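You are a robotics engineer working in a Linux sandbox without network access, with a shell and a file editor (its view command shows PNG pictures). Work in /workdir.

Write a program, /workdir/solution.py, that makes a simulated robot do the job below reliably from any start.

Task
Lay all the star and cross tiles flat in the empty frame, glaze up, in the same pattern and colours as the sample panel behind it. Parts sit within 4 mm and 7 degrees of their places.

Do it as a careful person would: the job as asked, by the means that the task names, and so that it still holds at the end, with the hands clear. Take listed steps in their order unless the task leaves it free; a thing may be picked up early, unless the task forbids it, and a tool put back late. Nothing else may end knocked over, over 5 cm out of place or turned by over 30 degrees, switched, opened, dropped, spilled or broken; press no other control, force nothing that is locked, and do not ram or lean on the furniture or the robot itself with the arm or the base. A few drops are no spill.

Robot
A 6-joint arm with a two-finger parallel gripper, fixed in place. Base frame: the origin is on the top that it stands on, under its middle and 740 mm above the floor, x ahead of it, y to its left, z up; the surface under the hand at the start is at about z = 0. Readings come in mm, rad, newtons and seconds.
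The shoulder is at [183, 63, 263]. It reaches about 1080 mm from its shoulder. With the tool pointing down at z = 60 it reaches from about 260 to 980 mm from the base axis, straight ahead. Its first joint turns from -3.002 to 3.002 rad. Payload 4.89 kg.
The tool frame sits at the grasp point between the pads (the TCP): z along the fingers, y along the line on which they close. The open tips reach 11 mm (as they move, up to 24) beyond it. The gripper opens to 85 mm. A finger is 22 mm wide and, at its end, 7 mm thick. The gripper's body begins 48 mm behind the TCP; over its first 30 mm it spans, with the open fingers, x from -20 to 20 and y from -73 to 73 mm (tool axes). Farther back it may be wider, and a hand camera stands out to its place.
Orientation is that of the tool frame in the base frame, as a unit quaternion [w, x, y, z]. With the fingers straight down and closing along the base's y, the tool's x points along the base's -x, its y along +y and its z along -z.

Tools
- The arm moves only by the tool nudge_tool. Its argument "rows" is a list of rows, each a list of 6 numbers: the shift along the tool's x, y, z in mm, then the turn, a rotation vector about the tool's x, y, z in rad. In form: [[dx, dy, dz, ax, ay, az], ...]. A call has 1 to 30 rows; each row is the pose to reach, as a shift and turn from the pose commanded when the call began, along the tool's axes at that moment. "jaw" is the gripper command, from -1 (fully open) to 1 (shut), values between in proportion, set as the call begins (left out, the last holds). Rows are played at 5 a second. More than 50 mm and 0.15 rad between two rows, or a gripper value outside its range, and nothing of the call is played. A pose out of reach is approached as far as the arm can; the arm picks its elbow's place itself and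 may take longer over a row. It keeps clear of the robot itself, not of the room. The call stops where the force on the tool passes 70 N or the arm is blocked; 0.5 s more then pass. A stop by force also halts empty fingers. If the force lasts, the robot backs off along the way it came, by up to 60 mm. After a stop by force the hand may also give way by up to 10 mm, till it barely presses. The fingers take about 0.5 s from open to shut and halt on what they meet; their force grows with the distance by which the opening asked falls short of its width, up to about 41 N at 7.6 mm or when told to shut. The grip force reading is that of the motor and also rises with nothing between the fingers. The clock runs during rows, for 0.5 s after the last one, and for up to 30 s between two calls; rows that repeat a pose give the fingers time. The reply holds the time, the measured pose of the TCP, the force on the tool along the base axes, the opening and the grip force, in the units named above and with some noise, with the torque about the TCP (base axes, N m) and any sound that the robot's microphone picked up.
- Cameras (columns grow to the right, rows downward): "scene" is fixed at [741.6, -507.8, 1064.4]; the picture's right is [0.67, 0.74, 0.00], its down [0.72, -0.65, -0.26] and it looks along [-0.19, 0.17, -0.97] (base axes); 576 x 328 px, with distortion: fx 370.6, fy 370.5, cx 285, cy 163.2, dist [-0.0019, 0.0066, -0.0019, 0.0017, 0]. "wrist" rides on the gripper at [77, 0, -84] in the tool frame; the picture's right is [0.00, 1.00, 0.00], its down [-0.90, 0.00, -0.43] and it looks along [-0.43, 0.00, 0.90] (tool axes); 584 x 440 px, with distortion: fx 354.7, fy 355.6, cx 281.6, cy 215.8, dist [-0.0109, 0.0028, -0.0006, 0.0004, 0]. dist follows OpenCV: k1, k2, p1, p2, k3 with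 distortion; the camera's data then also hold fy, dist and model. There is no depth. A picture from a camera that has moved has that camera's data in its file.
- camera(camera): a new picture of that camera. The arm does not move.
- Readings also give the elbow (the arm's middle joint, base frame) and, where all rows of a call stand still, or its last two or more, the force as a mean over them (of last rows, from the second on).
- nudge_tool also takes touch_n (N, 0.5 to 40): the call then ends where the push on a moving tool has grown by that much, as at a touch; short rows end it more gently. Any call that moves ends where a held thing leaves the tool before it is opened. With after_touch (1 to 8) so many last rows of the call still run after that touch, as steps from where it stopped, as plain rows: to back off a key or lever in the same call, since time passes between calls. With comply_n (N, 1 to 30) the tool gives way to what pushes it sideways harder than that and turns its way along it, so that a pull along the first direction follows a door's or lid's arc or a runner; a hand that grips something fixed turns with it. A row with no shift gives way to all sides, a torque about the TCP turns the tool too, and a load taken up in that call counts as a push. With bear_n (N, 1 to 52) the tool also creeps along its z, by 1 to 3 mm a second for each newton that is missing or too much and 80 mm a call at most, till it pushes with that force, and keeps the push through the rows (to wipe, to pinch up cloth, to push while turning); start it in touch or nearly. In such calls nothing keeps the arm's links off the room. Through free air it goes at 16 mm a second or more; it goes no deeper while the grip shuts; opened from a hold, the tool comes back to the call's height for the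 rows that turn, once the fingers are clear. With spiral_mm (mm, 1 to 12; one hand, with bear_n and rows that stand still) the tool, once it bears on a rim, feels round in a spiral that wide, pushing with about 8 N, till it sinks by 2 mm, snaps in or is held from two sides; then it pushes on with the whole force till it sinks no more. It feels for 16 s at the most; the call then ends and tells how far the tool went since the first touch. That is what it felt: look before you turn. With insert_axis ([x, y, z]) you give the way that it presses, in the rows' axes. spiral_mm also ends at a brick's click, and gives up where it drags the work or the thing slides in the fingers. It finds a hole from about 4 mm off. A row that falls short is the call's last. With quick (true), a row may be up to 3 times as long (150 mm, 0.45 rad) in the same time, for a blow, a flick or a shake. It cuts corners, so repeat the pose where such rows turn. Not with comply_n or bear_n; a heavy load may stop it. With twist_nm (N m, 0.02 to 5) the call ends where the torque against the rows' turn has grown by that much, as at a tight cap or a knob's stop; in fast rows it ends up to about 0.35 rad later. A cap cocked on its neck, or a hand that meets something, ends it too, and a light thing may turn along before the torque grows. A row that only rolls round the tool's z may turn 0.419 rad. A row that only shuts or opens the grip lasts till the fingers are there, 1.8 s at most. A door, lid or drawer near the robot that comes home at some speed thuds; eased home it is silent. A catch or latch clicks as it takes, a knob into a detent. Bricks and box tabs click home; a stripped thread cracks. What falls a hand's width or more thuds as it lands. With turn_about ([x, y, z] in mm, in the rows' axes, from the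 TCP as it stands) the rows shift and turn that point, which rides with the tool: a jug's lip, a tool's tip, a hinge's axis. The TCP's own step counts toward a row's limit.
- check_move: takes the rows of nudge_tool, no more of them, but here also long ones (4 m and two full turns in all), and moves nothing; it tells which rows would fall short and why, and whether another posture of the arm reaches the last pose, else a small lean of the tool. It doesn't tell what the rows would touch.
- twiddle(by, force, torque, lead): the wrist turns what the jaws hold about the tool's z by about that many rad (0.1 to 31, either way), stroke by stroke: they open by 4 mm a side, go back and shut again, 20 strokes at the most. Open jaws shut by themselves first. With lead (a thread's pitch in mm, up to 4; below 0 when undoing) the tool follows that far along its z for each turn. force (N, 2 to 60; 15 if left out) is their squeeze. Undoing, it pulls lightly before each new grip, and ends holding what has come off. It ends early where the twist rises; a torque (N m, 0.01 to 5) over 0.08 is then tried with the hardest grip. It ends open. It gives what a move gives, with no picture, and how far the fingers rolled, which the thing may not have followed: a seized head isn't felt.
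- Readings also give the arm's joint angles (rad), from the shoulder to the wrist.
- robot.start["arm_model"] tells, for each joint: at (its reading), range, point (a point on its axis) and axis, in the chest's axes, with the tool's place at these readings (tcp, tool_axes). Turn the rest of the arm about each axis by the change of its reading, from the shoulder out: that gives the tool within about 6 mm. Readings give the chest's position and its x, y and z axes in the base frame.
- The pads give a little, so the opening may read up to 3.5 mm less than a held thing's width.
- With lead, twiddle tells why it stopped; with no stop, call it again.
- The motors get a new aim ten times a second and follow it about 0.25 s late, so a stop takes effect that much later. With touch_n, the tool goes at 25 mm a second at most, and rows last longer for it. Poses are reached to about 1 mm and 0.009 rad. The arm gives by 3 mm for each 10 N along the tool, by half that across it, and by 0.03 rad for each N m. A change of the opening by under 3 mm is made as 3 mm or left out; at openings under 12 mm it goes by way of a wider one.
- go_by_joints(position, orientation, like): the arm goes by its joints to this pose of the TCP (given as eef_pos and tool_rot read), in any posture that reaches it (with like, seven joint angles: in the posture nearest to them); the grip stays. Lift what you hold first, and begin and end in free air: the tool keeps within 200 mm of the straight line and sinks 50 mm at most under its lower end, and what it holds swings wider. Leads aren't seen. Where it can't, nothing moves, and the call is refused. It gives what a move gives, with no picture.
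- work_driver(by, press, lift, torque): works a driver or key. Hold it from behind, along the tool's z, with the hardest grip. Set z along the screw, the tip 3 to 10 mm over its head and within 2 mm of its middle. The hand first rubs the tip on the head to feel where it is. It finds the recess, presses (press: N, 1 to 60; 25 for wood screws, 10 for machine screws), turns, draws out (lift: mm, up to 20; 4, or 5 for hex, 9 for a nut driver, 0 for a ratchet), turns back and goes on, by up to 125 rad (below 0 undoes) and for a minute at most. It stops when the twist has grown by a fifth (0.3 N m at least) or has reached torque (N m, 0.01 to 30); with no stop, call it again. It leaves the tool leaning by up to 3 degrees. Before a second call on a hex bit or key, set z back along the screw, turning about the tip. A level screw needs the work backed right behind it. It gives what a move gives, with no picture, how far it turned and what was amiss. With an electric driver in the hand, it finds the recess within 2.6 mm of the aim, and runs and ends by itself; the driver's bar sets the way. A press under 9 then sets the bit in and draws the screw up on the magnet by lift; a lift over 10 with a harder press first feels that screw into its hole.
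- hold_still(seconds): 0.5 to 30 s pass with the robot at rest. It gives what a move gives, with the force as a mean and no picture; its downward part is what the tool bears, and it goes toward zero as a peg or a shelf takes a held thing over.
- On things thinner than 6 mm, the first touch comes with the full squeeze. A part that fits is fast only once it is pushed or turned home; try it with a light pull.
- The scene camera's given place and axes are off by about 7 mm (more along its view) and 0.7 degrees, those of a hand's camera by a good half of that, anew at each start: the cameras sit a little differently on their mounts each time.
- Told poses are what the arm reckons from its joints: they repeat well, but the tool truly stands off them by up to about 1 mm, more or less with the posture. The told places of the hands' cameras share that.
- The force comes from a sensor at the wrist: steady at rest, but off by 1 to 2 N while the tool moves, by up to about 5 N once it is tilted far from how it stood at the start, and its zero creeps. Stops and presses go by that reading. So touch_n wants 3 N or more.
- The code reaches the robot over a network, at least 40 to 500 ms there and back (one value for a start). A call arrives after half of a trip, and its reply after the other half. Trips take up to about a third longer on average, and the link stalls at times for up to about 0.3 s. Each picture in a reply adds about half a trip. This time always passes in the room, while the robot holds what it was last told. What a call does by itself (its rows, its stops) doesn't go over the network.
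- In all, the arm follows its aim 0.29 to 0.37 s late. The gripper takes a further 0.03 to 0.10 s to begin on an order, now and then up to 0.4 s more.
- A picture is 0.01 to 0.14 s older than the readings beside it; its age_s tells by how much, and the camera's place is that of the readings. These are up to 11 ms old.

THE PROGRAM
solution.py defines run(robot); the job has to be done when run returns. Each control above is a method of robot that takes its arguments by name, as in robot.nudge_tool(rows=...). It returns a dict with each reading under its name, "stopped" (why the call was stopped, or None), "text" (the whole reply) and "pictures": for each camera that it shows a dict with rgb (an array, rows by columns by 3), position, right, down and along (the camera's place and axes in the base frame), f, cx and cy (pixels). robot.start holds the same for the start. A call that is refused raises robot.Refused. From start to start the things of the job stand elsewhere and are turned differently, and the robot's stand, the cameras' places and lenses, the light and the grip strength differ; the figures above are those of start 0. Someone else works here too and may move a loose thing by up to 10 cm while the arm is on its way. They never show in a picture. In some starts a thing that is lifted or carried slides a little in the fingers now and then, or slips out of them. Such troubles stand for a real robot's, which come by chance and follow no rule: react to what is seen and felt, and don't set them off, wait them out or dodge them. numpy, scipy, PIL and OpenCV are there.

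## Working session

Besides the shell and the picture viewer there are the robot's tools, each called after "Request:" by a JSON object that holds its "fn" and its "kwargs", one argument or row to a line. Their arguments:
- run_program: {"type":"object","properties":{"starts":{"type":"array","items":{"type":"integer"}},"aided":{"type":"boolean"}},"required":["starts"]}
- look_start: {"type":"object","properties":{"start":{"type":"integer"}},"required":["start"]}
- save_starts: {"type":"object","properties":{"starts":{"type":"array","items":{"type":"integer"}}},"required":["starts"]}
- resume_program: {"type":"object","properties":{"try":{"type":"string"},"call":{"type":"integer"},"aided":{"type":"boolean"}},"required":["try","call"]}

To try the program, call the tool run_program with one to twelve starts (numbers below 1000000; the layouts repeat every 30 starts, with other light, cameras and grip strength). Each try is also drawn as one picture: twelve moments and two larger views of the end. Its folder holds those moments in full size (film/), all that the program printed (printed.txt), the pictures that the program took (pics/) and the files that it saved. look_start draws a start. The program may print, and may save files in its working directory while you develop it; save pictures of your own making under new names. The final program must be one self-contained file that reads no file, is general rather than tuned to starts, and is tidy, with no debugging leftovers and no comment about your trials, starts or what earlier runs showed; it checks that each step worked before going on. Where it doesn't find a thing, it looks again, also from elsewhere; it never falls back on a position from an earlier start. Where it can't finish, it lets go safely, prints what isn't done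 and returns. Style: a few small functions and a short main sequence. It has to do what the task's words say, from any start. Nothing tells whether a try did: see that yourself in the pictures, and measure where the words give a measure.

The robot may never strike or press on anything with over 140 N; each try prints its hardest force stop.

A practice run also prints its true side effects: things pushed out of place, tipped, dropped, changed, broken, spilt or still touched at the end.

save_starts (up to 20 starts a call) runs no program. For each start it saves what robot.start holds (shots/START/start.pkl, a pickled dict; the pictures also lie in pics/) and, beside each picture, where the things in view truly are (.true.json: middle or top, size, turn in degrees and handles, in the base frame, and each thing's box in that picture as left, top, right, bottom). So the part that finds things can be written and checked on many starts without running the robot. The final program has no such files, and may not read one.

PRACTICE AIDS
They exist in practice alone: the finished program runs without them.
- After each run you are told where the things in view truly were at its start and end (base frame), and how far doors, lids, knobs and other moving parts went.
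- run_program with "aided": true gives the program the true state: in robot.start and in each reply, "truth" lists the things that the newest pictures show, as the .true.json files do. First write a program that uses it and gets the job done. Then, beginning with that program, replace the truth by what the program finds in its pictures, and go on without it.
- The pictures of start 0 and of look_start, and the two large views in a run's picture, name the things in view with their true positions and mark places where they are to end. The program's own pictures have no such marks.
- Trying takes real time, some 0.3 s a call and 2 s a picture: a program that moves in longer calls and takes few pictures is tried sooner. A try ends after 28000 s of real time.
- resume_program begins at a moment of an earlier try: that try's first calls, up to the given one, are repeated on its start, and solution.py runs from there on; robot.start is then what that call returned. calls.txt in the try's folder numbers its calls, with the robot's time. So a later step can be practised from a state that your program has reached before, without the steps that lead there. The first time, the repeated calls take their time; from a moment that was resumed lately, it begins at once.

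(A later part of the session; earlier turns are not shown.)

```bash
cd /workdir && ls runs && cat runs/006_start0/printed.txt | head -300
```

```text
002_start1
003_start0
004_start0
005_start0
006_start0
[8 17s] calib [-1.6 -3.1 -9.6 -9.9  6.9  8.3] [ 541.5 -232.6    0. ] -0.16 0.96 4
[11 27s] sample [-12.5 312.3 132.1  62.1   0.1  -0.3] ['white', 'yellow', 'blue', 'blue', 'yellow', 'white']
[21 52s] survey 18 {}
[27 67s] pick corner@[ 556.3 -104.2   14. ] y13.6 s0.0 cost 0.0 w 9.7 got 9.6 tilt 0 direct True
[29 69s]   held [-0.7  0.   0.  -0.   0.  -0.4] 9.6
[34 80s]   -> 0 ok 0:0.7/0.5
[40 93s] pick corner@[ 482.6 -116.4   14. ] y12.0 s0.0 cost 0.0 w 9.7 got 9.6 tilt 0 direct True
[42 96s]   held [-2.3 -0.2  2.9  0.2  0.5 -0. ] 9.6
[42 96s]   LAY FAILED 1 9.6
[44 103s] STOP stopped in row 15: the force on the tool changed by as much as was asked; the commanded pose now lies on the r [641.6, -393.1, 32.4] [-0.4, -0.1, 1.3] 9.6
[45 106s]   set aside corner@[ 648.3 -419.9   17. ] y90.1 s0.3
[45 106s]   -> 1 OPEN 0:0.7/0.5
[52 121s] pick corner@[612.1 -99.1  14. ] y-7.2 s0.0 cost 0.0 w 9.7 got 9.6 tilt 0 direct True
[55 131s]   held [-0.1 -0.8  0.   0.  -0.  -1.1] 9.6
[60 140s]   -> 1 ok 0:0.7/0.5 1:1.2/0.1
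[67 160s] pick edge@[ 750.9 -249.8   14. ] y-10.2 s0.0 cost 0.0 w 21.4 got 21.6 tilt 0 direct True
[69 164s]   held [-0.2 -0.9  0.  -0.   0.  -0.7] 21.1
[74 173s]   -> 9 ok 0:1.1/0.4 1:1.2/0.1 9:1.3/0.1
[80 188s] pick corner@[ 646.8 -416.7   14. ] y90.4 s0.0 cost 0.0 w 9.7 got 9.6 tilt 0 direct True
[83 196s]   held [-1.1 -0.1  0.   0.  -0.  -0.3] 9.6
[89 207s]   -> 3 ok 0:2.9/0.7 1:1.8/0.1 3:2.1/0.6 9:2.6/0.3
[91 212s] pick corner@[ 422.6 -311.6   30. ] y0.5 s0.0 FAILED
[91 212s]   -> 0 ok 0:0.7/0.5 1:1.8/0.1 3:3.1/0.5 9:1.0/0.2
[91 212s] pick corner@[ 422.  -155.9   30. ] y-89.6 s0.0 FAILED
[91 212s]   -> 3 OPEN 0:0.7/0.5 1:1.8/0.1 3:3.1/0.5 9:1.0/0.2
[91 212s] pick corner@[ 422.  -155.9   30. ] y-89.6 s0.0 FAILED
[91 212s]   -> 2 OPEN 0:0.7/0.5 1:1.8/0.1 3:3.1/0.5 9:1.0/0.2
[91 212s] pick corner@[ 422.  -155.9   30. ] y-89.6 s0.0 FAILED
[91 212s]   -> 2 OPEN 0:0.7/0.5 1:1.8/0.1 3:3.1/0.5 9:1.0/0.2
[91 212s] pick corner@[ 422.  -155.9   30. ] y-89.6 s0.0 FAILED
[91 212s]   -> 3 OPEN 0:0.7/0.5 1:1.8/0.1 3:3.1/0.5 9:1.0/0.2
[91 212s] pick corner@[ 422.  -155.9   30. ] y-89.6 s0.0 FAILED
[91 212s]   -> 3 OPEN 0:0.7/0.5 1:1.8/0.1 3:3.1/0.5 9:1.0/0.2
[91 212s] pick corner@[ 422.  -155.9   30. ] y-89.6 s0.0 FAILED
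[91 212s]   -> 2 OPEN 0:0.7/0.5 1:1.8/0.1 3:3.1/0.5 9:1.0/0.2
[91 212s] pick corner@[ 422.  -155.9   30. ] y-89.6 s0.0 FAILED
[91 212s]   -> 2 OPEN 0:0.7/0.5 1:1.8/0.1 3:3.1/0.5 9:1.0/0.2
[91 212s] pick corner@[ 422.  -155.9   30. ] y-89.6 s0.0 FAILED
[91 212s]   -> 3 OPEN 0:0.7/0.5 1:1.8/0.1 3:3.1/0.5 9:1.0/0.2
[91 212s] pick corner@[ 422.  -155.9   30. ] y-89.6 s0.0 FAILED
[91 212s]   -> 3 OPEN 0:0.7/0.5 1:1.8/0.1 3:3.1/0.5 9:1.0/0.2
[91 212s] pick corner@[ 422.  -155.9   30. ] y-89.6 s0.0 FAILED
[91 212s]   -> 2 OPEN 0:0.7/0.5 1:1.8/0.1 3:3.1/0.5 9:1.0/0.2
[91 212s] pick corner@[ 422.  -155.9   30. ] y-89.6 s0.0 FAILED
[91 212s]   -> 2 OPEN 0:0.7/0.5 1:1.8/0.1 3:3.1/0.5 9:1.0/0.2
[97 231s] pick edge@[ 741.7 -153.9   14. ] y-5.3 s0.0 cost 0.0 w 21.4 got 21.6 tilt 0 direct True
[99 234s]   held [-0.1 -1.1 -0.  -0.  -0.   0. ] 21.6
[107 248s]   -> 4 ok 0:2.1/0.4 1:1.8/0.1 3:3.1/0.5 4:1.9/0.6 9:1.0/0.2
[114 263s] pick cross@[ 747.  -364.4   14. ] y13.7 s0.0 cost 0.0 w 52.3 got 51.6 tilt 0 direct True
[116 266s]   held [-0.5 -1.3 -0.   0.  -0.  -0.3] 51.6
[122 277s]   -> 10 ok 0:2.1/0.4 1:1.8/0.1 3:3.2/0.4 4:2.7/0.5 9:2.4/0.3 10:1.7/0.4
[128 291s] pick edge@[735.6 -46.3  14. ] y8.1 s0.0 cost 2.7 w 21.4 got 21.6 tilt 0 direct True
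[130 295s]   held [-0.4 -0.9  0.   0.  -0.  -0.1] 21.6
[136 307s]   -> 5 ok 0:2.1/0.4 1:2.4/0.1 3:3.2/0.4 4:2.1/0.6 5:2.5/0.1 9:2.4/0.3 10:1.7/0.4
[142 321s] pick edge@[ 857.1 -237.3   14. ] y17.0 s0.0 cost 0.0 w 21.4 got 21.6 tilt 0 direct True
[145 329s]   held [ 0.2 -1.   0.   0.  -0.  -0.4] 21.1
[154 344s]   -> 8 ok 0:2.1/0.4 1:2.4/0.1 3:2.1/0.7 4:4.1/0.8 5:2.5/0.1 8:1.3/0.1 9:2.4/0.3 10:2.7/0.2
[157 353s] pick edge@[ 500.8 -309.    30. ] y-1.0 s0.0 FAILED
[157 353s]   -> 4 ok 0:2.2/0.4 1:2.4/0.1 3:2.1/0.7 4:2.1/0.6 5:2.6/0.2 8:3.5/0.0 9:2.4/0.3 10:1.6/0.1
[160 362s] pick edge@[ 503.1 -155.9   30. ] y179.8 s0.0 FAILED
[160 362s]   -> 8 ok 0:2.2/0.4 1:2.4/0.1 3:1.8/0.6 4:4.3/0.8 5:2.6/0.2 8:1.0/0.0 9:2.4/0.3 10:2.8/0.1
[162 366s] pick cross@[ 502.1 -230.5   30. ] y-0.0 s0.0 FAILED
[162 366s]   -> 10 ok 0:2.5/0.4 1:2.4/0.1 3:2.7/0.7 4:4.3/0.8 5:3.7/0.1 8:1.7/0.2 9:2.4/0.3 10:2.1/0.2
[165 376s] pick edge@[ 580.3 -309.6   30. ] y-0.3 s0.0 FAILED
[165 376s]   -> 5 ok 0:2.5/0.4 1:2.4/0.2 3:2.7/0.7 4:2.0/0.5 5:2.4/0.2 8:1.7/0.2 9:2.4/0.3 10:2.1/0.2
[171 391s] pick edge@[829.4 -53.6  14. ] y-74.7 s0.0 cost 0.0 w 21.4 got 21.1 tilt 0 direct True
[173 395s]   held [ 0.4 -0.8 -0.  -0.   0.  -0.3] 21.1
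[178 405s]   -> 7 ok 0:2.5/0.4 1:2.4/0.2 3:2.7/0.7 4:2.0/0.5 5:4.9/0.4 7:1.3/0.0 8:1.3/0.1 9:2.4/0.3 10:2.1/0.2
[181 414s] pick edge@[ 580. -308.   30.] y-0.6 s0.0 FAILED
[181 414s]   -> 6 OPEN 0:2.5/0.4 1:2.4/0.2 3:2.7/0.7 4:2.1/0.6 5:2.4/0.2 7:3.5/0.2 8:1.3/0.1 9:2.4/0.3 10:2.1/0.2
[184 423s] pick edge@[ 582.1 -155.5   30. ] y179.7 s0.0 FAILED
[184 423s]   -> 7 ok 0:2.5/0.4 1:2.4/0.2 3:2.7/0.7 4:2.1/0.6 5:4.8/0.3 7:1.4/0.0 8:1.4/0.1 9:2.4/0.3 10:2.1/0.2
[187 432s] pick edge@[ 580.  -308.1   30. ] y-0.5 s0.0 FAILED
[187 432s]   -> 6 OPEN 0:2.5/0.4 1:2.4/0.2 3:2.7/0.7 4:2.1/0.6 5:2.5/0.2 7:3.5/0.2 8:1.4/0.1 9:2.4/0.3 10:2.1/0.2
[190 441s] pick edge@[ 582.1 -155.2   30. ] y179.7 s0.0 FAILED
[190 441s]   -> 7 ok 0:2.5/0.4 1:2.4/0.2 3:2.7/0.7 4:2.1/0.6 5:4.9/0.4 7:1.4/0.0 8:1.4/0.1 9:2.4/0.3 10:2.1/0.2
[193 449s] pick edge@[ 579.8 -308.    30. ] y-0.6 s0.0 FAILED
[193 449s]   -> 5 ok 0:2.5/0.4 1:2.3/0.2 3:2.7/0.7 4:2.0/0.6 5:2.4/0.2 7:3.5/0.1 8:1.4/0.1 9:2.4/0.3 10:2.1/0.2
[196 458s] pick edge@[ 581.8 -155.4   30. ] y179.8 s0.0 FAILED
[196 458s]   -> 7 ok 0:2.5/0.4 1:2.3/0.2 3:2.7/0.7 4:2.0/0.6 5:4.7/0.4 7:1.4/0.0 8:1.2/0.1 9:2.4/0.3 10:2.1/0.2
[199 467s] pick edge@[ 579.9 -308.4   30. ] y-0.6 s0.0 FAILED
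[199 467s]   -> 5 ok 0:2.5/0.4 1:2.3/0.0 3:2.7/0.7 4:2.1/0.6 5:2.5/0.1 7:3.6/0.1 8:1.2/0.1 9:2.4/0.3 10:2.1/0.2
[202 476s] pick edge@[ 582.  -155.5   30. ] y179.7 s0.0 FAILED
[202 476s]   -> 6 OPEN 0:2.5/0.4 1:2.3/0.0 3:2.7/0.7 4:2.1/0.6 5:4.8/0.4 7:1.5/0.0 8:1.3/0.1 9:2.4/0.3 10:2.1/0.2
[205 485s] pick edge@[ 579.9 -308.1   30. ] y-0.6 s0.0 FAILED
[205 485s]   -> 6 OPEN 0:2.5/0.4 1:2.4/0.1 3:2.7/0.7 4:2.1/0.6 5:2.5/0.2 7:3.6/0.2 8:1.3/0.1 9:2.4/0.3 10:2.1/0.2
[208 494s] pick edge@[ 582.  -155.5   30. ] y179.6 s0.0 FAILED
[208 494s]   -> 7 ok 0:2.5/0.4 1:2.4/0.1 3:2.7/0.7 4:2.1/0.6 5:4.7/0.5 7:1.3/0.0 8:1.3/0.1 9:2.4/0.3 10:2.1/0.2
[211 502s] pick edge@[ 580.  -308.4   30. ] y-0.6 s0.0 FAILED
[211 502s]   -> 5 ok 0:2.5/0.4 1:2.3/0.1 3:2.7/0.7 4:2.1/0.6 5:2.5/0.2 7:3.3/0.1 8:1.3/0.1 9:2.4/0.3 10:2.1/0.2
[214 511s] pick edge@[ 581.9 -155.2   30. ] y179.8 s0.0 FAILED
[214 511s]   -> 7 ok 0:2.5/0.4 1:2.3/0.1 3:2.7/0.7 4:2.1/0.6 5:4.9/0.4 7:1.4/0.1 8:1.3/0.0 9:2.4/0.3 10:2.1/0.2
[217 520s] pick edge@[ 580.1 -307.9   30. ] y-0.6 s0.0 FAILED
[217 520s]   -> 5 ok 0:2.5/0.4 1:2.4/0.2 3:2.7/0.7 4:2.1/0.6 5:2.5/0.2 7:3.4/0.1 8:1.3/0.0 9:2.4/0.3 10:2.1/0.2
[220 529s] pick edge@[ 582.1 -155.5   30. ] y179.7 s0.0 FAILED
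[220 529s]   -> 6 OPEN 0:2.5/0.4 1:2.4/0.2 3:2.7/0.7 4:2.1/0.6 5:4.8/0.4 7:1.4/0.0 8:1.3/0.1 9:2.4/0.3 10:2.1/0.2
[223 537s] pick edge@[ 580.  -308.2   30. ] y-0.6 s0.0 FAILED
[223 537s]   -> 6 OPEN 0:2.5/0.4 1:2.3/0.1 3:2.7/0.7 4:2.1/0.6 5:2.5/0.1 7:3.4/0.2 8:1.3/0.1 9:2.4/0.3 10:2.1/0.2
[229 551s] pick cross@[ 880.1 -316.5   14. ] y74.0 s0.0 cost 0.0 w 52.3 got 51.6 tilt 0 direct True
[231 554s]   held [-0.6 -0.4  0.   0.  -0.  -0.5] 51.6
[236 564s]   -> 11 ok 0:2.5/0.4 1:2.5/0.0 3:2.7/0.7 4:2.1/0.6 5:3.2/0.0 7:2.4/0.1 8:2.5/0.1 9:2.4/0.3 10:2.1/0.3 11:0.9/0.1
[242 578s] pick white@[ 305.7 -247.4   14. ] y17.1 s0.0 cost 0.0 w 68.2 got 68.4 tilt 0 direct True
[244 581s]   held [-0.2  0.1  0.   0.  -0.  -0.4] 68.4
[250 592s]   -> 17 ok 0:2.5/0.4 1:2.5/0.0 3:2.7/0.7 4:2.1/0.6 5:3.2/0.0 7:1.3/0.6 8:2.5/0.1 9:2.4/0.3 10:2.1/0.3 11:1.3/0.1 17:1.9/0.2
[256 606s] pick yellow@[ 327.6 -373.2   14. ] y33.9 s0.0 cost 0.0 w 68.2 got 68.4 tilt 0 direct True
[258 608s]   held [-0.6  0.5  0.   0.  -0.  -0.2] 68.4
[265 620s]   -> 16 ok 0:2.5/0.4 1:2.5/0.0 3:2.7/0.7 4:2.1/0.6 5:3.2/0.0 7:1.0/0.0 8:1.5/0.5 9:2.4/0.3 10:1.3/0.5 11:1.5/0.0 16:0.4/0.4 17:2.1/0.2
[272 636s] pick blue@[315.5 -83.4  14. ] y9.0 s0.0 cost 16.2 w 68.2 got 68.9 tilt 10 direct False
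[275 645s]   set aside blue@[ 330.4 -221.8   14.9] y-0.2 s0.2
[275 645s]   -> 14 OPEN 0:2.5/0.4 1:2.5/0.0 3:2.7/0.7 4:2.1/0.6 5:3.2/0.0 7:1.0/0.0 8:1.5/0.5 9:2.4/0.3 10:1.3/0.5 11:1.5/0.0 16:0.4/0.4 17:2.1/0.2
[281 656s] pick blue@[ 330.4 -221.8   14.9] y-0.2 s0.2 cost 0.0 w 68.2 got 68.4 tilt 0 direct True
[283 660s]   held [-0.2 -0.3 -0.   0.   0.  -0.4] 68.4
[289 671s]   -> 14 ok 0:2.5/0.4 1:0.9/1.3 3:2.7/0.7 4:2.1/0.6 5:2.6/1.0 7:1.3/0.1 8:1.5/0.5 9:2.4/0.3 10:1.3/0.5 11:0.9/0.1 14:1.6/0.8 16:0.4/0.4 17:2.1/0.2
[295 685s] pick white@[ 188.1 -187.4   14. ] y-3.4 s0.0 cost 21.7 w 68.2 got 71.3 tilt 38 direct False
[298 694s]   set aside white@[ 302.5 -252.2   15.3] y-0.2 s0.1
[298 694s]   -> 12 OPEN 0:2.5/0.4 1:0.9/1.3 3:2.7/0.7 4:2.1/0.6 5:2.6/1.0 7:1.3/0.1 8:1.5/0.5 9:2.4/0.3 10:1.3/0.5 11:0.9/0.1 14:1.6/0.8 16:0.4/0.4 17:2.1/0.2
[305 708s] pick white@[ 302.5 -252.2   15.3] y-0.2 s0.1 cost 0.0 w 68.2 got 68.4 tilt 0 direct True
[307 710s]   held [-0.3  0.3  0.   0.  -0.  -0.7] 68.4
[313 721s]   -> 12 ok 0:1.0/0.4 1:0.9/1.3 3:3.4/0.5 4:2.4/0.2 5:3.3/1.1 7:1.3/0.1 8:1.8/0.5 9:1.1/0.4 10:0.6/0.5 11:0.9/0.1 12:0.9/0.1 14:1.6/0.8 16:0.4/0.4 17:2.1/0.2
[319 736s] pick blue@[ 186.6 -333.2   14. ] y37.8 s0.0 cost 0.0 w 68.2 got 68.4 tilt 0 direct True
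[321 738s]   held [-0.1 -0.2 -0.   0.  -0.   0.1] 68.4
[331 755s]   -> 15 ok 0:1.0/0.4 1:0.9/1.3 3:0.2/0.9 4:3.2/0.2 5:3.3/1.1 7:0.9/0.3 8:0.7/0.7 9:1.9/0.3 10:1.2/0.4 11:0.9/0.1 12:1.3/0.1 14:1.6/0.8 15:1.0/0.4 16:0.4/0.4 17:2.1/0.2
[331 755s] pick edge@[ 500.9 -310.1   30. ] y-0.4 s0.0 FAILED
[331 755s]   -> 4 OPEN 0:1.0/0.4 1:0.9/1.3 3:0.2/0.9 4:3.2/0.2 5:3.3/1.1 7:0.9/0.3 8:0.7/0.7 9:1.9/0.3 10:1.2/0.4 11:0.9/0.1 12:1.3/0.1 14:1.6/0.8 15:1.0/0.4 16:0.4/0.4 17:2.1/0.2
[331 755s] pick edge@[ 500.9 -310.1   30. ] y-0.4 s0.0 FAILED
[331 755s]   -> 4 OPEN 0:1.0/0.4 1:0.9/1.3 3:0.2/0.9 4:3.2/0.2 5:3.3/1.1 7:0.9/0.3 8:0.7/0.7 9:1.9/0.3 10:1.2/0.4 11:0.9/0.1 12:1.3/0.1 14:1.6/0.8 15:1.0/0.4 16:0.4/0.4 17:2.1/0.2
[331 755s] pick edge@[ 500.9 -310.1   30. ] y-0.4 s0.0 FAILED
[331 755s]   -> 4 OPEN 0:1.0/0.4 1:0.9/1.3 3:0.2/0.9 4:3.2/0.2 5:3.3/1.1 7:0.9/0.3 8:0.7/0.7 9:1.9/0.3 10:1.2/0.4 11:0.9/0.1 12:1.3/0.1 14:1.6/0.8 15:1.0/0.4 16:0.4/0.4 17:2.1/0.2
[331 755s] pick edge@[ 500.9 -310.1   30. ] y-0.4 s0.0 FAILED
[331 755s]   -> 4 OPEN 0:1.0/0.4 1:0.9/1.3 3:0.2/0.9 4:3.2/0.2 5:3.3/1.1 7:0.9/0.3 8:0.7/0.7 9:1.9/0.3 10:1.2/0.4 11:0.9/0.1 12:1.3/0.1 14:1.6/0.8 15:1.0/0.4 16:0.4/0.4 17:2.1/0.2
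[337 771s] pick yellow@[203.3 -48.3  14. ] y36.0 s0.0 cost 19.0 w 68.2 got 71.3 tilt 38 direct False
[340 780s]   set aside yellow@[ 330.6 -223.    14.9] y29.7 s0.1
[340 780s]   -> 13 OPEN 0:1.0/0.4 1:0.9/1.3 3:0.2/0.9 4:3.2/0.2 5:3.3/1.1 7:0.9/0.3 8:0.7/0.7 9:1.9/0.3 10:1.2/0.4 11:0.9/0.1 12:1.3/0.1 14:1.6/0.8 15:1.0/0.4 16:0.4/0.4 17:2.1/0.2
[346 793s] pick yellow@[ 330.6 -223.    14.9] y29.7 s0.1 cost 0.0 w 68.2 got 67.9 tilt 0 direct True
[348 796s]   held [ 0.1 -0.2  0.   0.  -0.  -0.5] 67.9
[353 806s]   -> 13 ok 0:1.0/0.4 1:1.0/1.5 3:0.2/0.9 4:1.7/0.0 5:2.1/0.1 7:1.4/0.0 8:0.7/0.7 9:1.9/0.3 10:0.7/0.5 11:0.9/0.0 12:1.3/0.1 13:0.8/0.1 14:1.6/1.0 15:1.0/0.4 16:0.3/0.3 17:2.1/0.2
[357 812s] inspect [2, 6] 0:2.3/0.2 1:1.2/1.3 3:0.0/0.8 4:2.0/0.0 5:2.4/0.2 7:1.1/0.0 8:1.0/0.8 9:2.0/0.4 10:1.0/0.4 11:1.4/0.0 12:1.2/0.1 13:0.8/0.1 14:1.8/0.8 15:0.9/0.4 16:0.4/0.4 17:1.9/0.2
[357 812s] survey 21 {}
[361 819s] inspect [2, 6] 0:2.2/0.3 1:1.0/1.4 3:0.3/0.8 4:1.8/0.0 5:2.2/0.2 7:1.4/0.0 8:1.1/0.8 9:1.8/0.4 10:0.8/0.4 11:1.2/0.0 12:1.0/0.1 13:0.8/0.1 14:1.5/0.7 15:0.7/0.3 16:0.4/0.4 17:1.7/0.2
[361 819s] survey 21 {}
[365 825s] inspect [2, 6] 0:2.2/0.4 1:1.1/1.2 3:0.2/0.7 4:1.9/0.0 5:2.3/0.3 7:1.2/0.0 8:1.0/0.8 9:1.7/0.4 10:0.9/0.4 11:1.4/0.1 12:1.1/0.0 13:0.8/0.1 14:1.7/0.8 15:0.9/0.4 16:0.4/0.4 17:1.8/0.2
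Not done: tiles not in place: corner, edge
[365 825s] real 718 cpu 49
```

```bash
cd /workdir && cat src/p1_things.py src/p2_vision.py
```

```text
"""Lay star and cross tiles into a frame, copying the sample panel behind it.

Lengths are in mm, angles in rad, poses are 4x4 matrices in the base frame.
A tile's origin is the middle of its painted rosette, on the glaze.  The frame's
origin is on the table under its middle, with y pointing at the sample.
"""
from collections import Counter, namedtuple
from functools import lru_cache

import cv2
import numpy as np
from numpy.linalg import inv, norm
from scipy import fft
from scipy.ndimage import gaussian_filter1d
from scipy.spatial.transform import Rotation

DEG = np.pi / 180


# ---------------------------------------------------------------- geometry

def pose(position=(0, 0, 0), turn=(0, 0, 0)):
    T = np.eye(4)
    T[:3, :3] = Rotation.from_rotvec(turn).as_matrix()
    T[:3, 3] = position
    return T


def level(x=0.0, y=0.0, z=0.0, yaw=0.0):
    return pose((x, y, z), (0, 0, yaw))


def raised(T, dz):
    return level(z=dz) @ T


def apply(T, points):
    return np.asarray(points, float) @ T[:3, :3].T + T[:3, 3]


def heading(T):
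    return np.arctan2(T[1, 0], T[0, 0])


def slope(T):
    return np.arccos(min(1.0, abs(T[2, 2])))


def difference(A, B):
    """Shift and turn that lead from A to B, in the axes of A."""
    D = inv(A) @ B
    return np.r_[D[:3, 3], Rotation.from_matrix(D[:3, :3]).as_rotvec()]


def spread(A, B):
    return norm(A[:2, 3] - B[:2, 3])


def turned(points, angle):
    c, s = np.cos(angle), np.sin(angle)
    return np.asarray(points, float) @ np.array([[c, s], [-s, c]])


def rectangle(half_x, half_y):
    return np.array([[-1, -1], [1, -1], [1, 1], [-1, 1]]) * [half_x, half_y]


def distance_outside(polygon, points):
    """Signed distance of points in the plane from a polygon."""
    contour = np.float32(polygon)
    return np.array([-cv2.pointPolygonTest(contour, (float(p[0]), float(p[1])), True) for p in points])


# ---------------------------------------------------------------- the things of the job

PITCH, THICK = 80.0, 14.0                # pattern pitch, tile thickness
TIP, SHOULDER, WAIST = 38.6, 27.9, 10.7  # a cross's arm: length, straight part, half width
FLOOR, RIM = 16.0, 25.0                  # heights of the frame's bed and rim
LAID = FLOOR + THICK
INSIDE, OUTSIDE = rectangle(120.4, 80.4), rectangle(138.5, 98.5)

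STARS = ("blue", "white", "yellow")
CROSSES = ("corner", "edge", "cross")
STAR = np.vstack([turned([[29.5 if k % 2 else TIP, 0]], k * np.pi / 8) for k in range(16)])
ARM = [[SHOULDER, -WAIST], [TIP, 0], [SHOULDER, WAIST], [WAIST, WAIST]]
CROSS = np.vstack([turned(ARM, k * np.pi / 2) for k in range(4)])
OUTLINE = {"cross": CROSS,
           "edge": np.vstack([[[1 - TIP, 1], [TIP - 1, 1]], CROSS[2:9]]),
           "corner": np.vstack([[[1, 1], [TIP - 1, 1]], CROSS[2:5], [[1, TIP - 1]]]),
           **{kind: STAR for kind in STARS}}
SYMMETRY = {"cross": 4, "edge": 1, "corner": 1, **{kind: 8 for kind in STARS}}
STAR_PETAL = [[8.5, 0], [18.3, -3.1], [23.2, -2.3], [28.2, 0], [23.2, 2.3], [18.3, 3.1]]
CROSS_PETAL = [[8.7, 0], [18.3, -4.4], [23.0, -3.2], [27.8, 0], [23.0, 3.2], [18.3, 4.4]]

# Colours as multiples of the table's grey.
GREY, CREAM, CLAY = (1.0, 1.0, 1.0), (1.65, 1.62, 1.5), (0.8, 0.55, 0.25)
WOOD, BED, TEAL = (0.65, 0.32, 0.14), (1.35, 1.35, 1.3), (0.15, 1.15, 1.2)
GLAZE = {"blue": (0.15, 0.3, 1.25), "white": CREAM, "yellow": (1.6, 1.2, 0.12),
         **{kind: TEAL for kind in CROSSES}}
PETAL = {"blue": CREAM, "white": (0.15, 0.4, 1.05), "yellow": (0.9, 0.2, 0.1),
         **{kind: (0.05, 0.3, 0.55) for kind in CROSSES}}
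# Mixes of red, green and blue that fall off sharply across a thing's outline.
WOODEN = (1.0, -0.3, -0.7)
CONTRAST = {"blue": (-0.5, -0.5, 1.0), "white": (0.0, 0.4, 0.6), "yellow": (0.6, 0.4, -0.7),
            **{kind: (-1.0, 0.5, 0.5) for kind in CROSSES}}

Tile = namedtuple("Tile", "kind pose")
Edges = namedtuple("Edges", "points normals mixes")

STAR_PLACES = [level(x * PITCH, y * PITCH) for y in (-0.5, 0.5) for x in (-1, 0, 1)]
CROSS_PLACES = [Tile(kind, level(x * PITCH, y * PITCH, 0, quarter * np.pi / 2)) for kind, x, y, quarter in [
    ("corner", -1.5, -1, 0), ("corner", 1.5, -1, 1), ("corner", 1.5, 1, 2), ("corner", -1.5, 1, 3),
    ("edge", -0.5, -1, 0), ("edge", 0.5, -1, 0), ("edge", 1.5, 0, 1),
    ("edge", 0.5, 1, 2), ("edge", -0.5, 1, 2), ("edge", -1.5, 0, 3),
    ("cross", -0.5, 0, 0), ("cross", 0.5, 0, 0)]]


def petals(kind):
    count, petal = (8, STAR_PETAL) if kind in STARS else (4, CROSS_PETAL)
    return [turned(petal, 2 * np.pi * k / count) for k in range(count)]


def outline_of(tile):
    return apply(tile.pose, np.c_[OUTLINE[tile.kind], np.zeros(len(OUTLINE[tile.kind]))])


def middle_of(tile):
    return outline_of(tile).mean(0)


def polygon_edges(polygon, mix, step=2.5, margin=2.0, z=0.0):
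    """Points along a polygon's sides with their outward normals."""
    points, normals = [], []
    for a, b in zip(polygon, np.roll(polygon, -1, 0)):
        length = norm(b - a)
        along = (b - a) / length
        for s in np.linspace(margin, length - margin, max(1, round(length / step) - 1)):
            points.append([*(a + s * along), z])
            normals.append([along[1], -along[0], 0])
    return Edges(np.array(points), np.array(normals), np.tile(mix, (len(points), 1)))


def joined(parts):
    return Edges(*(np.vstack(field) for field in zip(*parts)))


@lru_cache(None)
def tile_edges(kind):
    outline = polygon_edges(OUTLINE[kind], CONTRAST[kind])
    if kind in STARS:
        mix = np.sign(sum(PETAL[kind]) - sum(GLAZE[kind])) * np.array([0.3, 0.4, 0.0])
        return joined([outline] + [polygon_edges(p, mix, 3.0, 2.5) for p in petals(kind)])
    radius = norm(outline.points, axis=1)
    on_cream = (radius < 8.5) | ((abs(radius - 18.3) < 2.5) & (abs(outline.points[:, :2]).min(1) < 2))
    return Edges(*(field[~on_cream] for field in outline))


@lru_cache(None)
def panel_edges():
    return joined([Edges(apply(T, e.points), e.normals @ T[:3, :3].T, e.mixes)
                   for T, e in ((place.pose, tile_edges(place.kind)) for place in CROSS_PLACES)])


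def frame_edges(eye, empty):
    """Where the frame's wood meets table or bed, seen from eye (in the frame's axes)."""
    outer = polygon_edges(OUTSIDE, WOODEN, 4, 5, RIM)
    outer.points[((eye - outer.points) * outer.normals).sum(1) > 0, 2] = 0
    if not empty:
        return outer
    inner = polygon_edges(INSIDE[::-1], WOODEN, 4, 5, RIM)
    inner.points[((eye - inner.points) * inner.normals).sum(1) > 0, 2] = FLOOR
    return joined([outer, inner])


def drawing(layers, half, scale, yaw=0.0):
    """A plan of (polygon, colour) layers, half mm to each side, at scale mm a pixel."""
    size, fine = 2 * int(half / scale) + 1, 4
    canvas = np.zeros((size * fine, size * fine, 3), np.float32)
    for polygon, colour in layers:
        corners = turned(polygon, yaw) * fine / scale + (size * fine - 1) / 2
        cv2.fillPoly(canvas, [np.int32(np.round(corners * 16))], colour, shift=4)
    return cv2.resize(canvas, (size, size), interpolation=cv2.INTER_AREA)


def stencil(outline, layers, ground, border, scale, yaw):
    """How a thing looks from above, and the mask of it and a border round it."""
    half = norm(outline, axis=1).max() + border + scale
    cover = drawing([(outline, GREY)], half, scale, yaw)
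    look = cover * drawing(layers, half, scale, yaw) + (1 - cover) * np.float32(ground)
    width = 2 * round(border / scale) + 1
    mask = cv2.dilate(np.uint8(cover[..., 0] > 0.5), cv2.getStructuringElement(cv2.MORPH_ELLIPSE, (width, width)))
    return look, np.float32(mask)


@lru_cache(None)
def tile_stencil(kind, scale, yaw):
    circle = np.vstack([turned([[1, 0]], a) for a in np.arange(16) * np.pi / 8])
    layers = [(rectangle(50, 50), GLAZE[kind]), (7 * circle, CREAM), (3.2 * circle, GLAZE[kind])]
    layers += [(p, PETAL[kind]) for p in petals(kind)]
    return stencil(OUTLINE[kind], layers, (0.75, 0.7, 0.6), 4, scale, yaw)


@lru_cache(None)
def frame_stencil(scale, yaw):
    return stencil(OUTSIDE, [(2 * OUTSIDE, WOOD), (INSIDE, BED)], GREY, 15, scale, yaw)


@lru_cache(None)
def panel_stencil(scale, yaw):
    layers = [(outline_of(place)[:, :2], TEAL) for place in CROSS_PLACES]
    return stencil(INSIDE, layers, GREY, 15, scale, yaw)


# ---------------------------------------------------------------- seeing

def told_pose(picture):
    axes = np.c_[picture["right"], picture["down"], picture["along"]]
    return pose(picture["position"], Rotation.from_matrix(axes).as_rotvec())


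class View:
    """A picture with its camera; mount is the camera's offset from its told pose."""

    def __init__(self, picture, mount=np.eye(4), hand=()):
        self.picture, self.told, self.mount = picture, told_pose(picture), mount
        rgb = np.float32(picture["rgb"])
        self.clear = np.zeros(rgb.shape[:2], np.uint8)
        self.clear[3:-3, 3:-3] = 1
        for part in hand:
            self.hide(part)
        self.rgb = rgb / self.grey(rgb[self.clear > 0][::7])

    @staticmethod
    def grey(colours):
        """The prevailing neutral colour, which is the table's."""
        colours = colours[colours.min(1) > 0.7 * colours.max(1)]
        if len(colours) < 50:
            return np.float32([110, 110, 110])
        return np.maximum(np.median(colours, 0), 10)

    @property
    def eye(self):
        return (self.told @ self.mount)[:3, 3]

    def project(self, points):
        p = self.picture
        local = apply(inv(self.told @ self.mount), points)
        x, y = (np.clip(local[..., k] / np.maximum(local[..., 2], 1.0), -3, 3) for k in (0, 1))
        k1, k2, p1, p2, k3 = p.get("dist", np.zeros(5))
        r = np.minimum(x * x + y * y, 2.0)
        radial = 1 + r * (k1 + r * (k2 + r * k3))
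        u = x * radial + 2 * p1 * x * y + p2 * (r + 2 * x * x)
        v = y * radial + p1 * (r + 2 * y * y) + 2 * p2 * x * y
        return np.stack([p["cx"] + p["f"] * u, p["cy"] + p.get("fy", p["f"]) * v], -1)

    def hide(self, corners):
        """Leave out what a convex body covers."""
        cv2.fillConvexPoly(self.clear, cv2.convexHull(np.int32(np.round(self.project(corners)))), 0)

    def sample(self, pixels):
        """Colours at an array of pixel places, and whether they can be seen."""
        pixels = np.float32(pixels)
        return (cv2.remap(self.rgb, pixels, None, cv2.INTER_LINEAR),
                cv2.remap(self.clear, pixels, None, cv2.INTER_NEAREST) > 0)

    def shows(self, points):
        return self.sample(self.project(points)[None])[1][0]

    def plan(self, plane, half, scale):
        """The picture as seen square-on to a plane, half mm to each side of its origin."""
        steps = np.arange(-2 * int(half / scale) - 1, 2 * int(half / scale) + 1) * scale / 2 + scale / 4
        x, y = np.meshgrid(steps, steps)
        colours, seen = self.sample(self.project(apply(plane, np.dstack([x, y, 0 * x]))))
        colours[~seen] = GREY
        return cv2.resize(colours, None, fx=0.5, fy=0.5, interpolation=cv2.INTER_AREA), seen[::2, ::2]


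def matches(plan, stencils, mixes, scale, least):
    """Yields (score, pose in the plan) where a stencil correlates with a plan, best first.

    The stencils go by yaw; both sides are compared in the given mixes of red, green and blue.
    """
    size = (fft.next_fast_len(len(plan) + len(stencils[0][0]) // 2, True),) * 2

    def tints(colours):
        return np.maximum(colours @ np.float32(mixes).T, 0).transpose(2, 0, 1)

    def slide(spectrum, kernel):
        full = fft.irfft2(spectrum * fft.rfft2(kernel[..., ::-1, ::-1], size), size)
        window = slice(kernel.shape[-1] // 2, kernel.shape[-1] // 2 + len(plan))
        return full[..., window, window]

    image = tints(plan)
    sums = fft.rfft2(np.concatenate([image, (image ** 2).sum(0, keepdims=True)]), size)
    scores = []
    for look, mask in stencils.values():
        look = tints(look)
        look = (look - look[:, mask > 0].mean(1)[:, None, None]) * mask
        energy, local = (look ** 2).sum(), slide(sums, mask)
        variance = local[-1] - (local[:-1] ** 2).sum(0) / mask.sum()
        scores.append(slide(sums[:-1], look).sum(0) / np.sqrt(energy * np.maximum(variance, 0.08 * energy)))
    best, yaws = np.max(scores, 0), np.array(list(stencils))[np.argmax(scores, 0)]
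    rows, columns = np.nonzero((best > least) & (best == cv2.dilate(best, np.ones((11, 11)))))
    for row, column in sorted(zip(rows, columns), key=lambda at: -best[at]):
        x, y = (np.array([column, row]) - len(plan) // 2) * scale
        yield best[row, column], level(x, y, 0, yaws[row, column])


def trace(view, edges, T, reach):
    """Looks up to reach mm across a model's edges for the picture's own.

    Returns the model's edges that were found, their pixels and directions, and how many are in view.
    """
    at = view.project(apply(T, edges.points))
    along = view.project(apply(T, edges.points + np.cross([0, 0, 1], edges.normals))) - at
    outward = view.project(apply(T, edges.points + edges.normals)) - at
    across = along[:, ::-1] * [1, -1] / np.maximum(norm(along, axis=1, keepdims=True), 1e-9)
    across *= np.sign((across * outward).sum(1, keepdims=True))
    width = np.clip(reach * np.median(norm(along, axis=1)), 2.5, 40)
    offsets = np.arange(-width, width + 0.1, 0.25)
    colours, seen = view.sample(at[:, None] + offsets[:, None] * across[:, None])
    fall = -4 * gaussian_filter1d((colours * edges.mixes[:, None]).sum(2), 3, axis=1, order=1, mode="nearest")
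    crest = (fall > np.roll(fall, 1, 1)) & (fall >= np.roll(fall, -1, 1)) & seen
    peak = (fall * crest * (1 - 0.4 * abs(offsets) / width))[:, 1:-1].argmax(1) + 1
    before, top, after = (fall[np.arange(len(at)), peak + k] for k in (-1, 0, 1))
    seen = seen[:, len(offsets) // 2 - 8:len(offsets) // 2 + 8].all(1)
    found = seen & crest[np.arange(len(at)), peak] & (top > 0.03)
    offset = offsets[peak] + 0.125 * (before - after) / np.minimum(before - 2 * top + after, -1e-9)
    pixels = at + offset[:, None] * across
    return Edges(*(field[found] for field in edges)), pixels[found], across[found], seen.sum()


def misses(view, traced, T, swell=0.0):
    """Pixels by which a model at pose T lies off the edges that were traced."""
    edges, pixels, across, _ = traced
    return ((view.project(apply(T, edges.points + swell * edges.normals)) - pixels) * across).sum(1)


def robust_solve(residuals, sigmas, spread_px, start):
    """Least squares that shrugs off outliers, with a pull of 1 / sigma on each unknown."""
    x = start.copy()
    steps = np.diag(1e-3 * sigmas)
    for _ in range(4):
        r = residuals(x)
        J = np.array([(residuals(x + step) - r) / 1e-3 for step in steps]).T
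        weighted = J.T / (1 + (r / spread_px) ** 2)
        x = x - sigmas * np.linalg.solve(weighted @ J + np.eye(len(x)), weighted @ r + x / sigmas)
    return x


# How far a thing may be from where it was expected: shifts, turns, and swell of its outline by blur.
FLAT = np.array([10, 10, 1e-3, 1e-5, 1e-5, 0.2, 0.2])
FREE = np.array([10, 10, 10, 0.2, 0.2, 0.2, 0.2])


def fit(views, edges_for, T, sigmas, reaches):
    """Moves a model onto its edges in the views.  Returns the pose and the share of edges that agree."""
    x = np.zeros(7)
    for reach in reaches:
        traces = [trace(view, edges_for(view), T @ pose(x[:3], x[3:6]), reach) for view in views]

        def residuals(x):
            moved = T @ pose(x[:3], x[3:6])
            return np.concatenate([misses(v, t, moved, x[6]) for v, t in zip(views, traces)])

        x = robust_solve(residuals, sigmas, 0.5 * reach, x)
    slack = max(0.8, 0.7 * views[0].picture["f"] / norm(views[0].eye - T[:3, 3]))
    return T @ pose(x[:3], x[3:6]), (abs(residuals(x)) < slack).sum() / max(sum(t[3] for t in traces), 15)


def fit_tile(views, tile, sigmas, reaches=(5, 3, 2, 1, 1)):
    T, quality = fit(views, lambda view: tile_edges(tile.kind), tile.pose, sigmas, reaches)
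    return Tile(tile.kind, T), quality


def fit_frame(views, frame, empty, reaches=(8, 4, 2, 1, 1), sigmas=FLAT):
    return fit(views, lambda view: frame_edges(apply(inv(frame), view.eye), empty), frame, sigmas, reaches)


def spot_frame(view):
    """(score, pose) of what looks most like the empty frame."""
    plan, _ = view.plan(level(z=RIM), 1000, 6)
    stencils = {yaw: frame_stencil(6, yaw) for yaw in np.arange(0, 180, 5) * DEG}
    return next(matches(plan, stencils, [WOODEN, (0.15, 0.15, 0.15)], 6, 0.2), (0.0, None))


def spot_tiles(view, centre, half, height=THICK, kinds=STARS + CROSSES, least=0.62):
    """Rough poses of the tiles whose glaze lies at about this height, the surest first."""
    plane, scale = level(*centre[:2], height), 2
    plan, _ = view.plan(plane, half, scale)
    found = []
    for kind in kinds:
        yaws = np.arange(0, 360 / SYMMETRY[kind], 9) * DEG
        stencils = {yaw: tile_stencil(kind, scale, yaw) for yaw in yaws}
        mix = CONTRAST["blue" if kind == "white" else kind]
        found += [(score, Tile(kind, plane @ T)) for score, T in matches(plan, stencils, [mix], scale, least)]
    return sorted(found, key=lambda item: -item[0])


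def calibrate(views, frame):
    """The camera's offset on its mount and the frame's pose, from views of the empty frame."""
    sigmas, x = np.r_[[10.0] * 3, [0.03] * 3, 30, 30, 0.2, 0.3], np.zeros(10)

    def arrange(x):
        for view in views:
            view.mount = pose(x[:3], x[3:6])
        return frame @ level(x[6], x[7], 0, x[8])

    def residuals(x):
        T = arrange(x)
        return np.concatenate([misses(v, t, T, x[9]) for v, t in zip(views, traces)])

    for reach in (14, 10, 6, 3, 1, 1):
        T = arrange(x)
        traces = [trace(view, frame_edges(apply(inv(T), view.eye), True), T, reach) for view in views]
        x = robust_solve(residuals, sigmas, 0.5 * reach, x)
    quality = (abs(residuals(x)) < 0.8).sum() / max(sum(t[3] for t in traces), 100)
    return pose(x[:3], x[3:6]), arrange(x), quality


def glaze_of(view, T):
    """Which colour the star at pose T has."""
    spots = np.vstack([turned([[17, 0, ], [21, 0]], (k + 0.5) * np.pi / 4) for k in range(8)])
    colours, seen = view.sample(view.project(apply(T, np.c_[spots, np.zeros(16)]))[None])
    if seen.sum() < 6:
        return None
    red, green, blue = np.median(colours[seen], 0)
    return "blue" if blue > 1.3 * red else "yellow" if red > 1.4 * blue else "white"


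def in_full_view(view, tile, share=0.95):
    edges = tile_edges(tile.kind)
    return view.shows(apply(tile.pose, edges.points + 5 * edges.normals)).mean() >= share


def spot_panel(view, guess):
    """The sample panel's pose, found near a guess, or None."""
    plan, _ = view.plan(guess, 260, 3)
    stencils = {yaw: panel_stencil(3, yaw) for yaw in np.arange(-9, 10, 3) * DEG}
    for _, offset in matches(plan, stencils, [CONTRAST["cross"]], 3, 0.3):
        panel, quality = fit([view], lambda _: panel_edges(), guess @ offset, 3 * FREE, (9, 7, 5, 3, 2, 1, 1))
        if quality > 0.6:
            return panel
    return None
```

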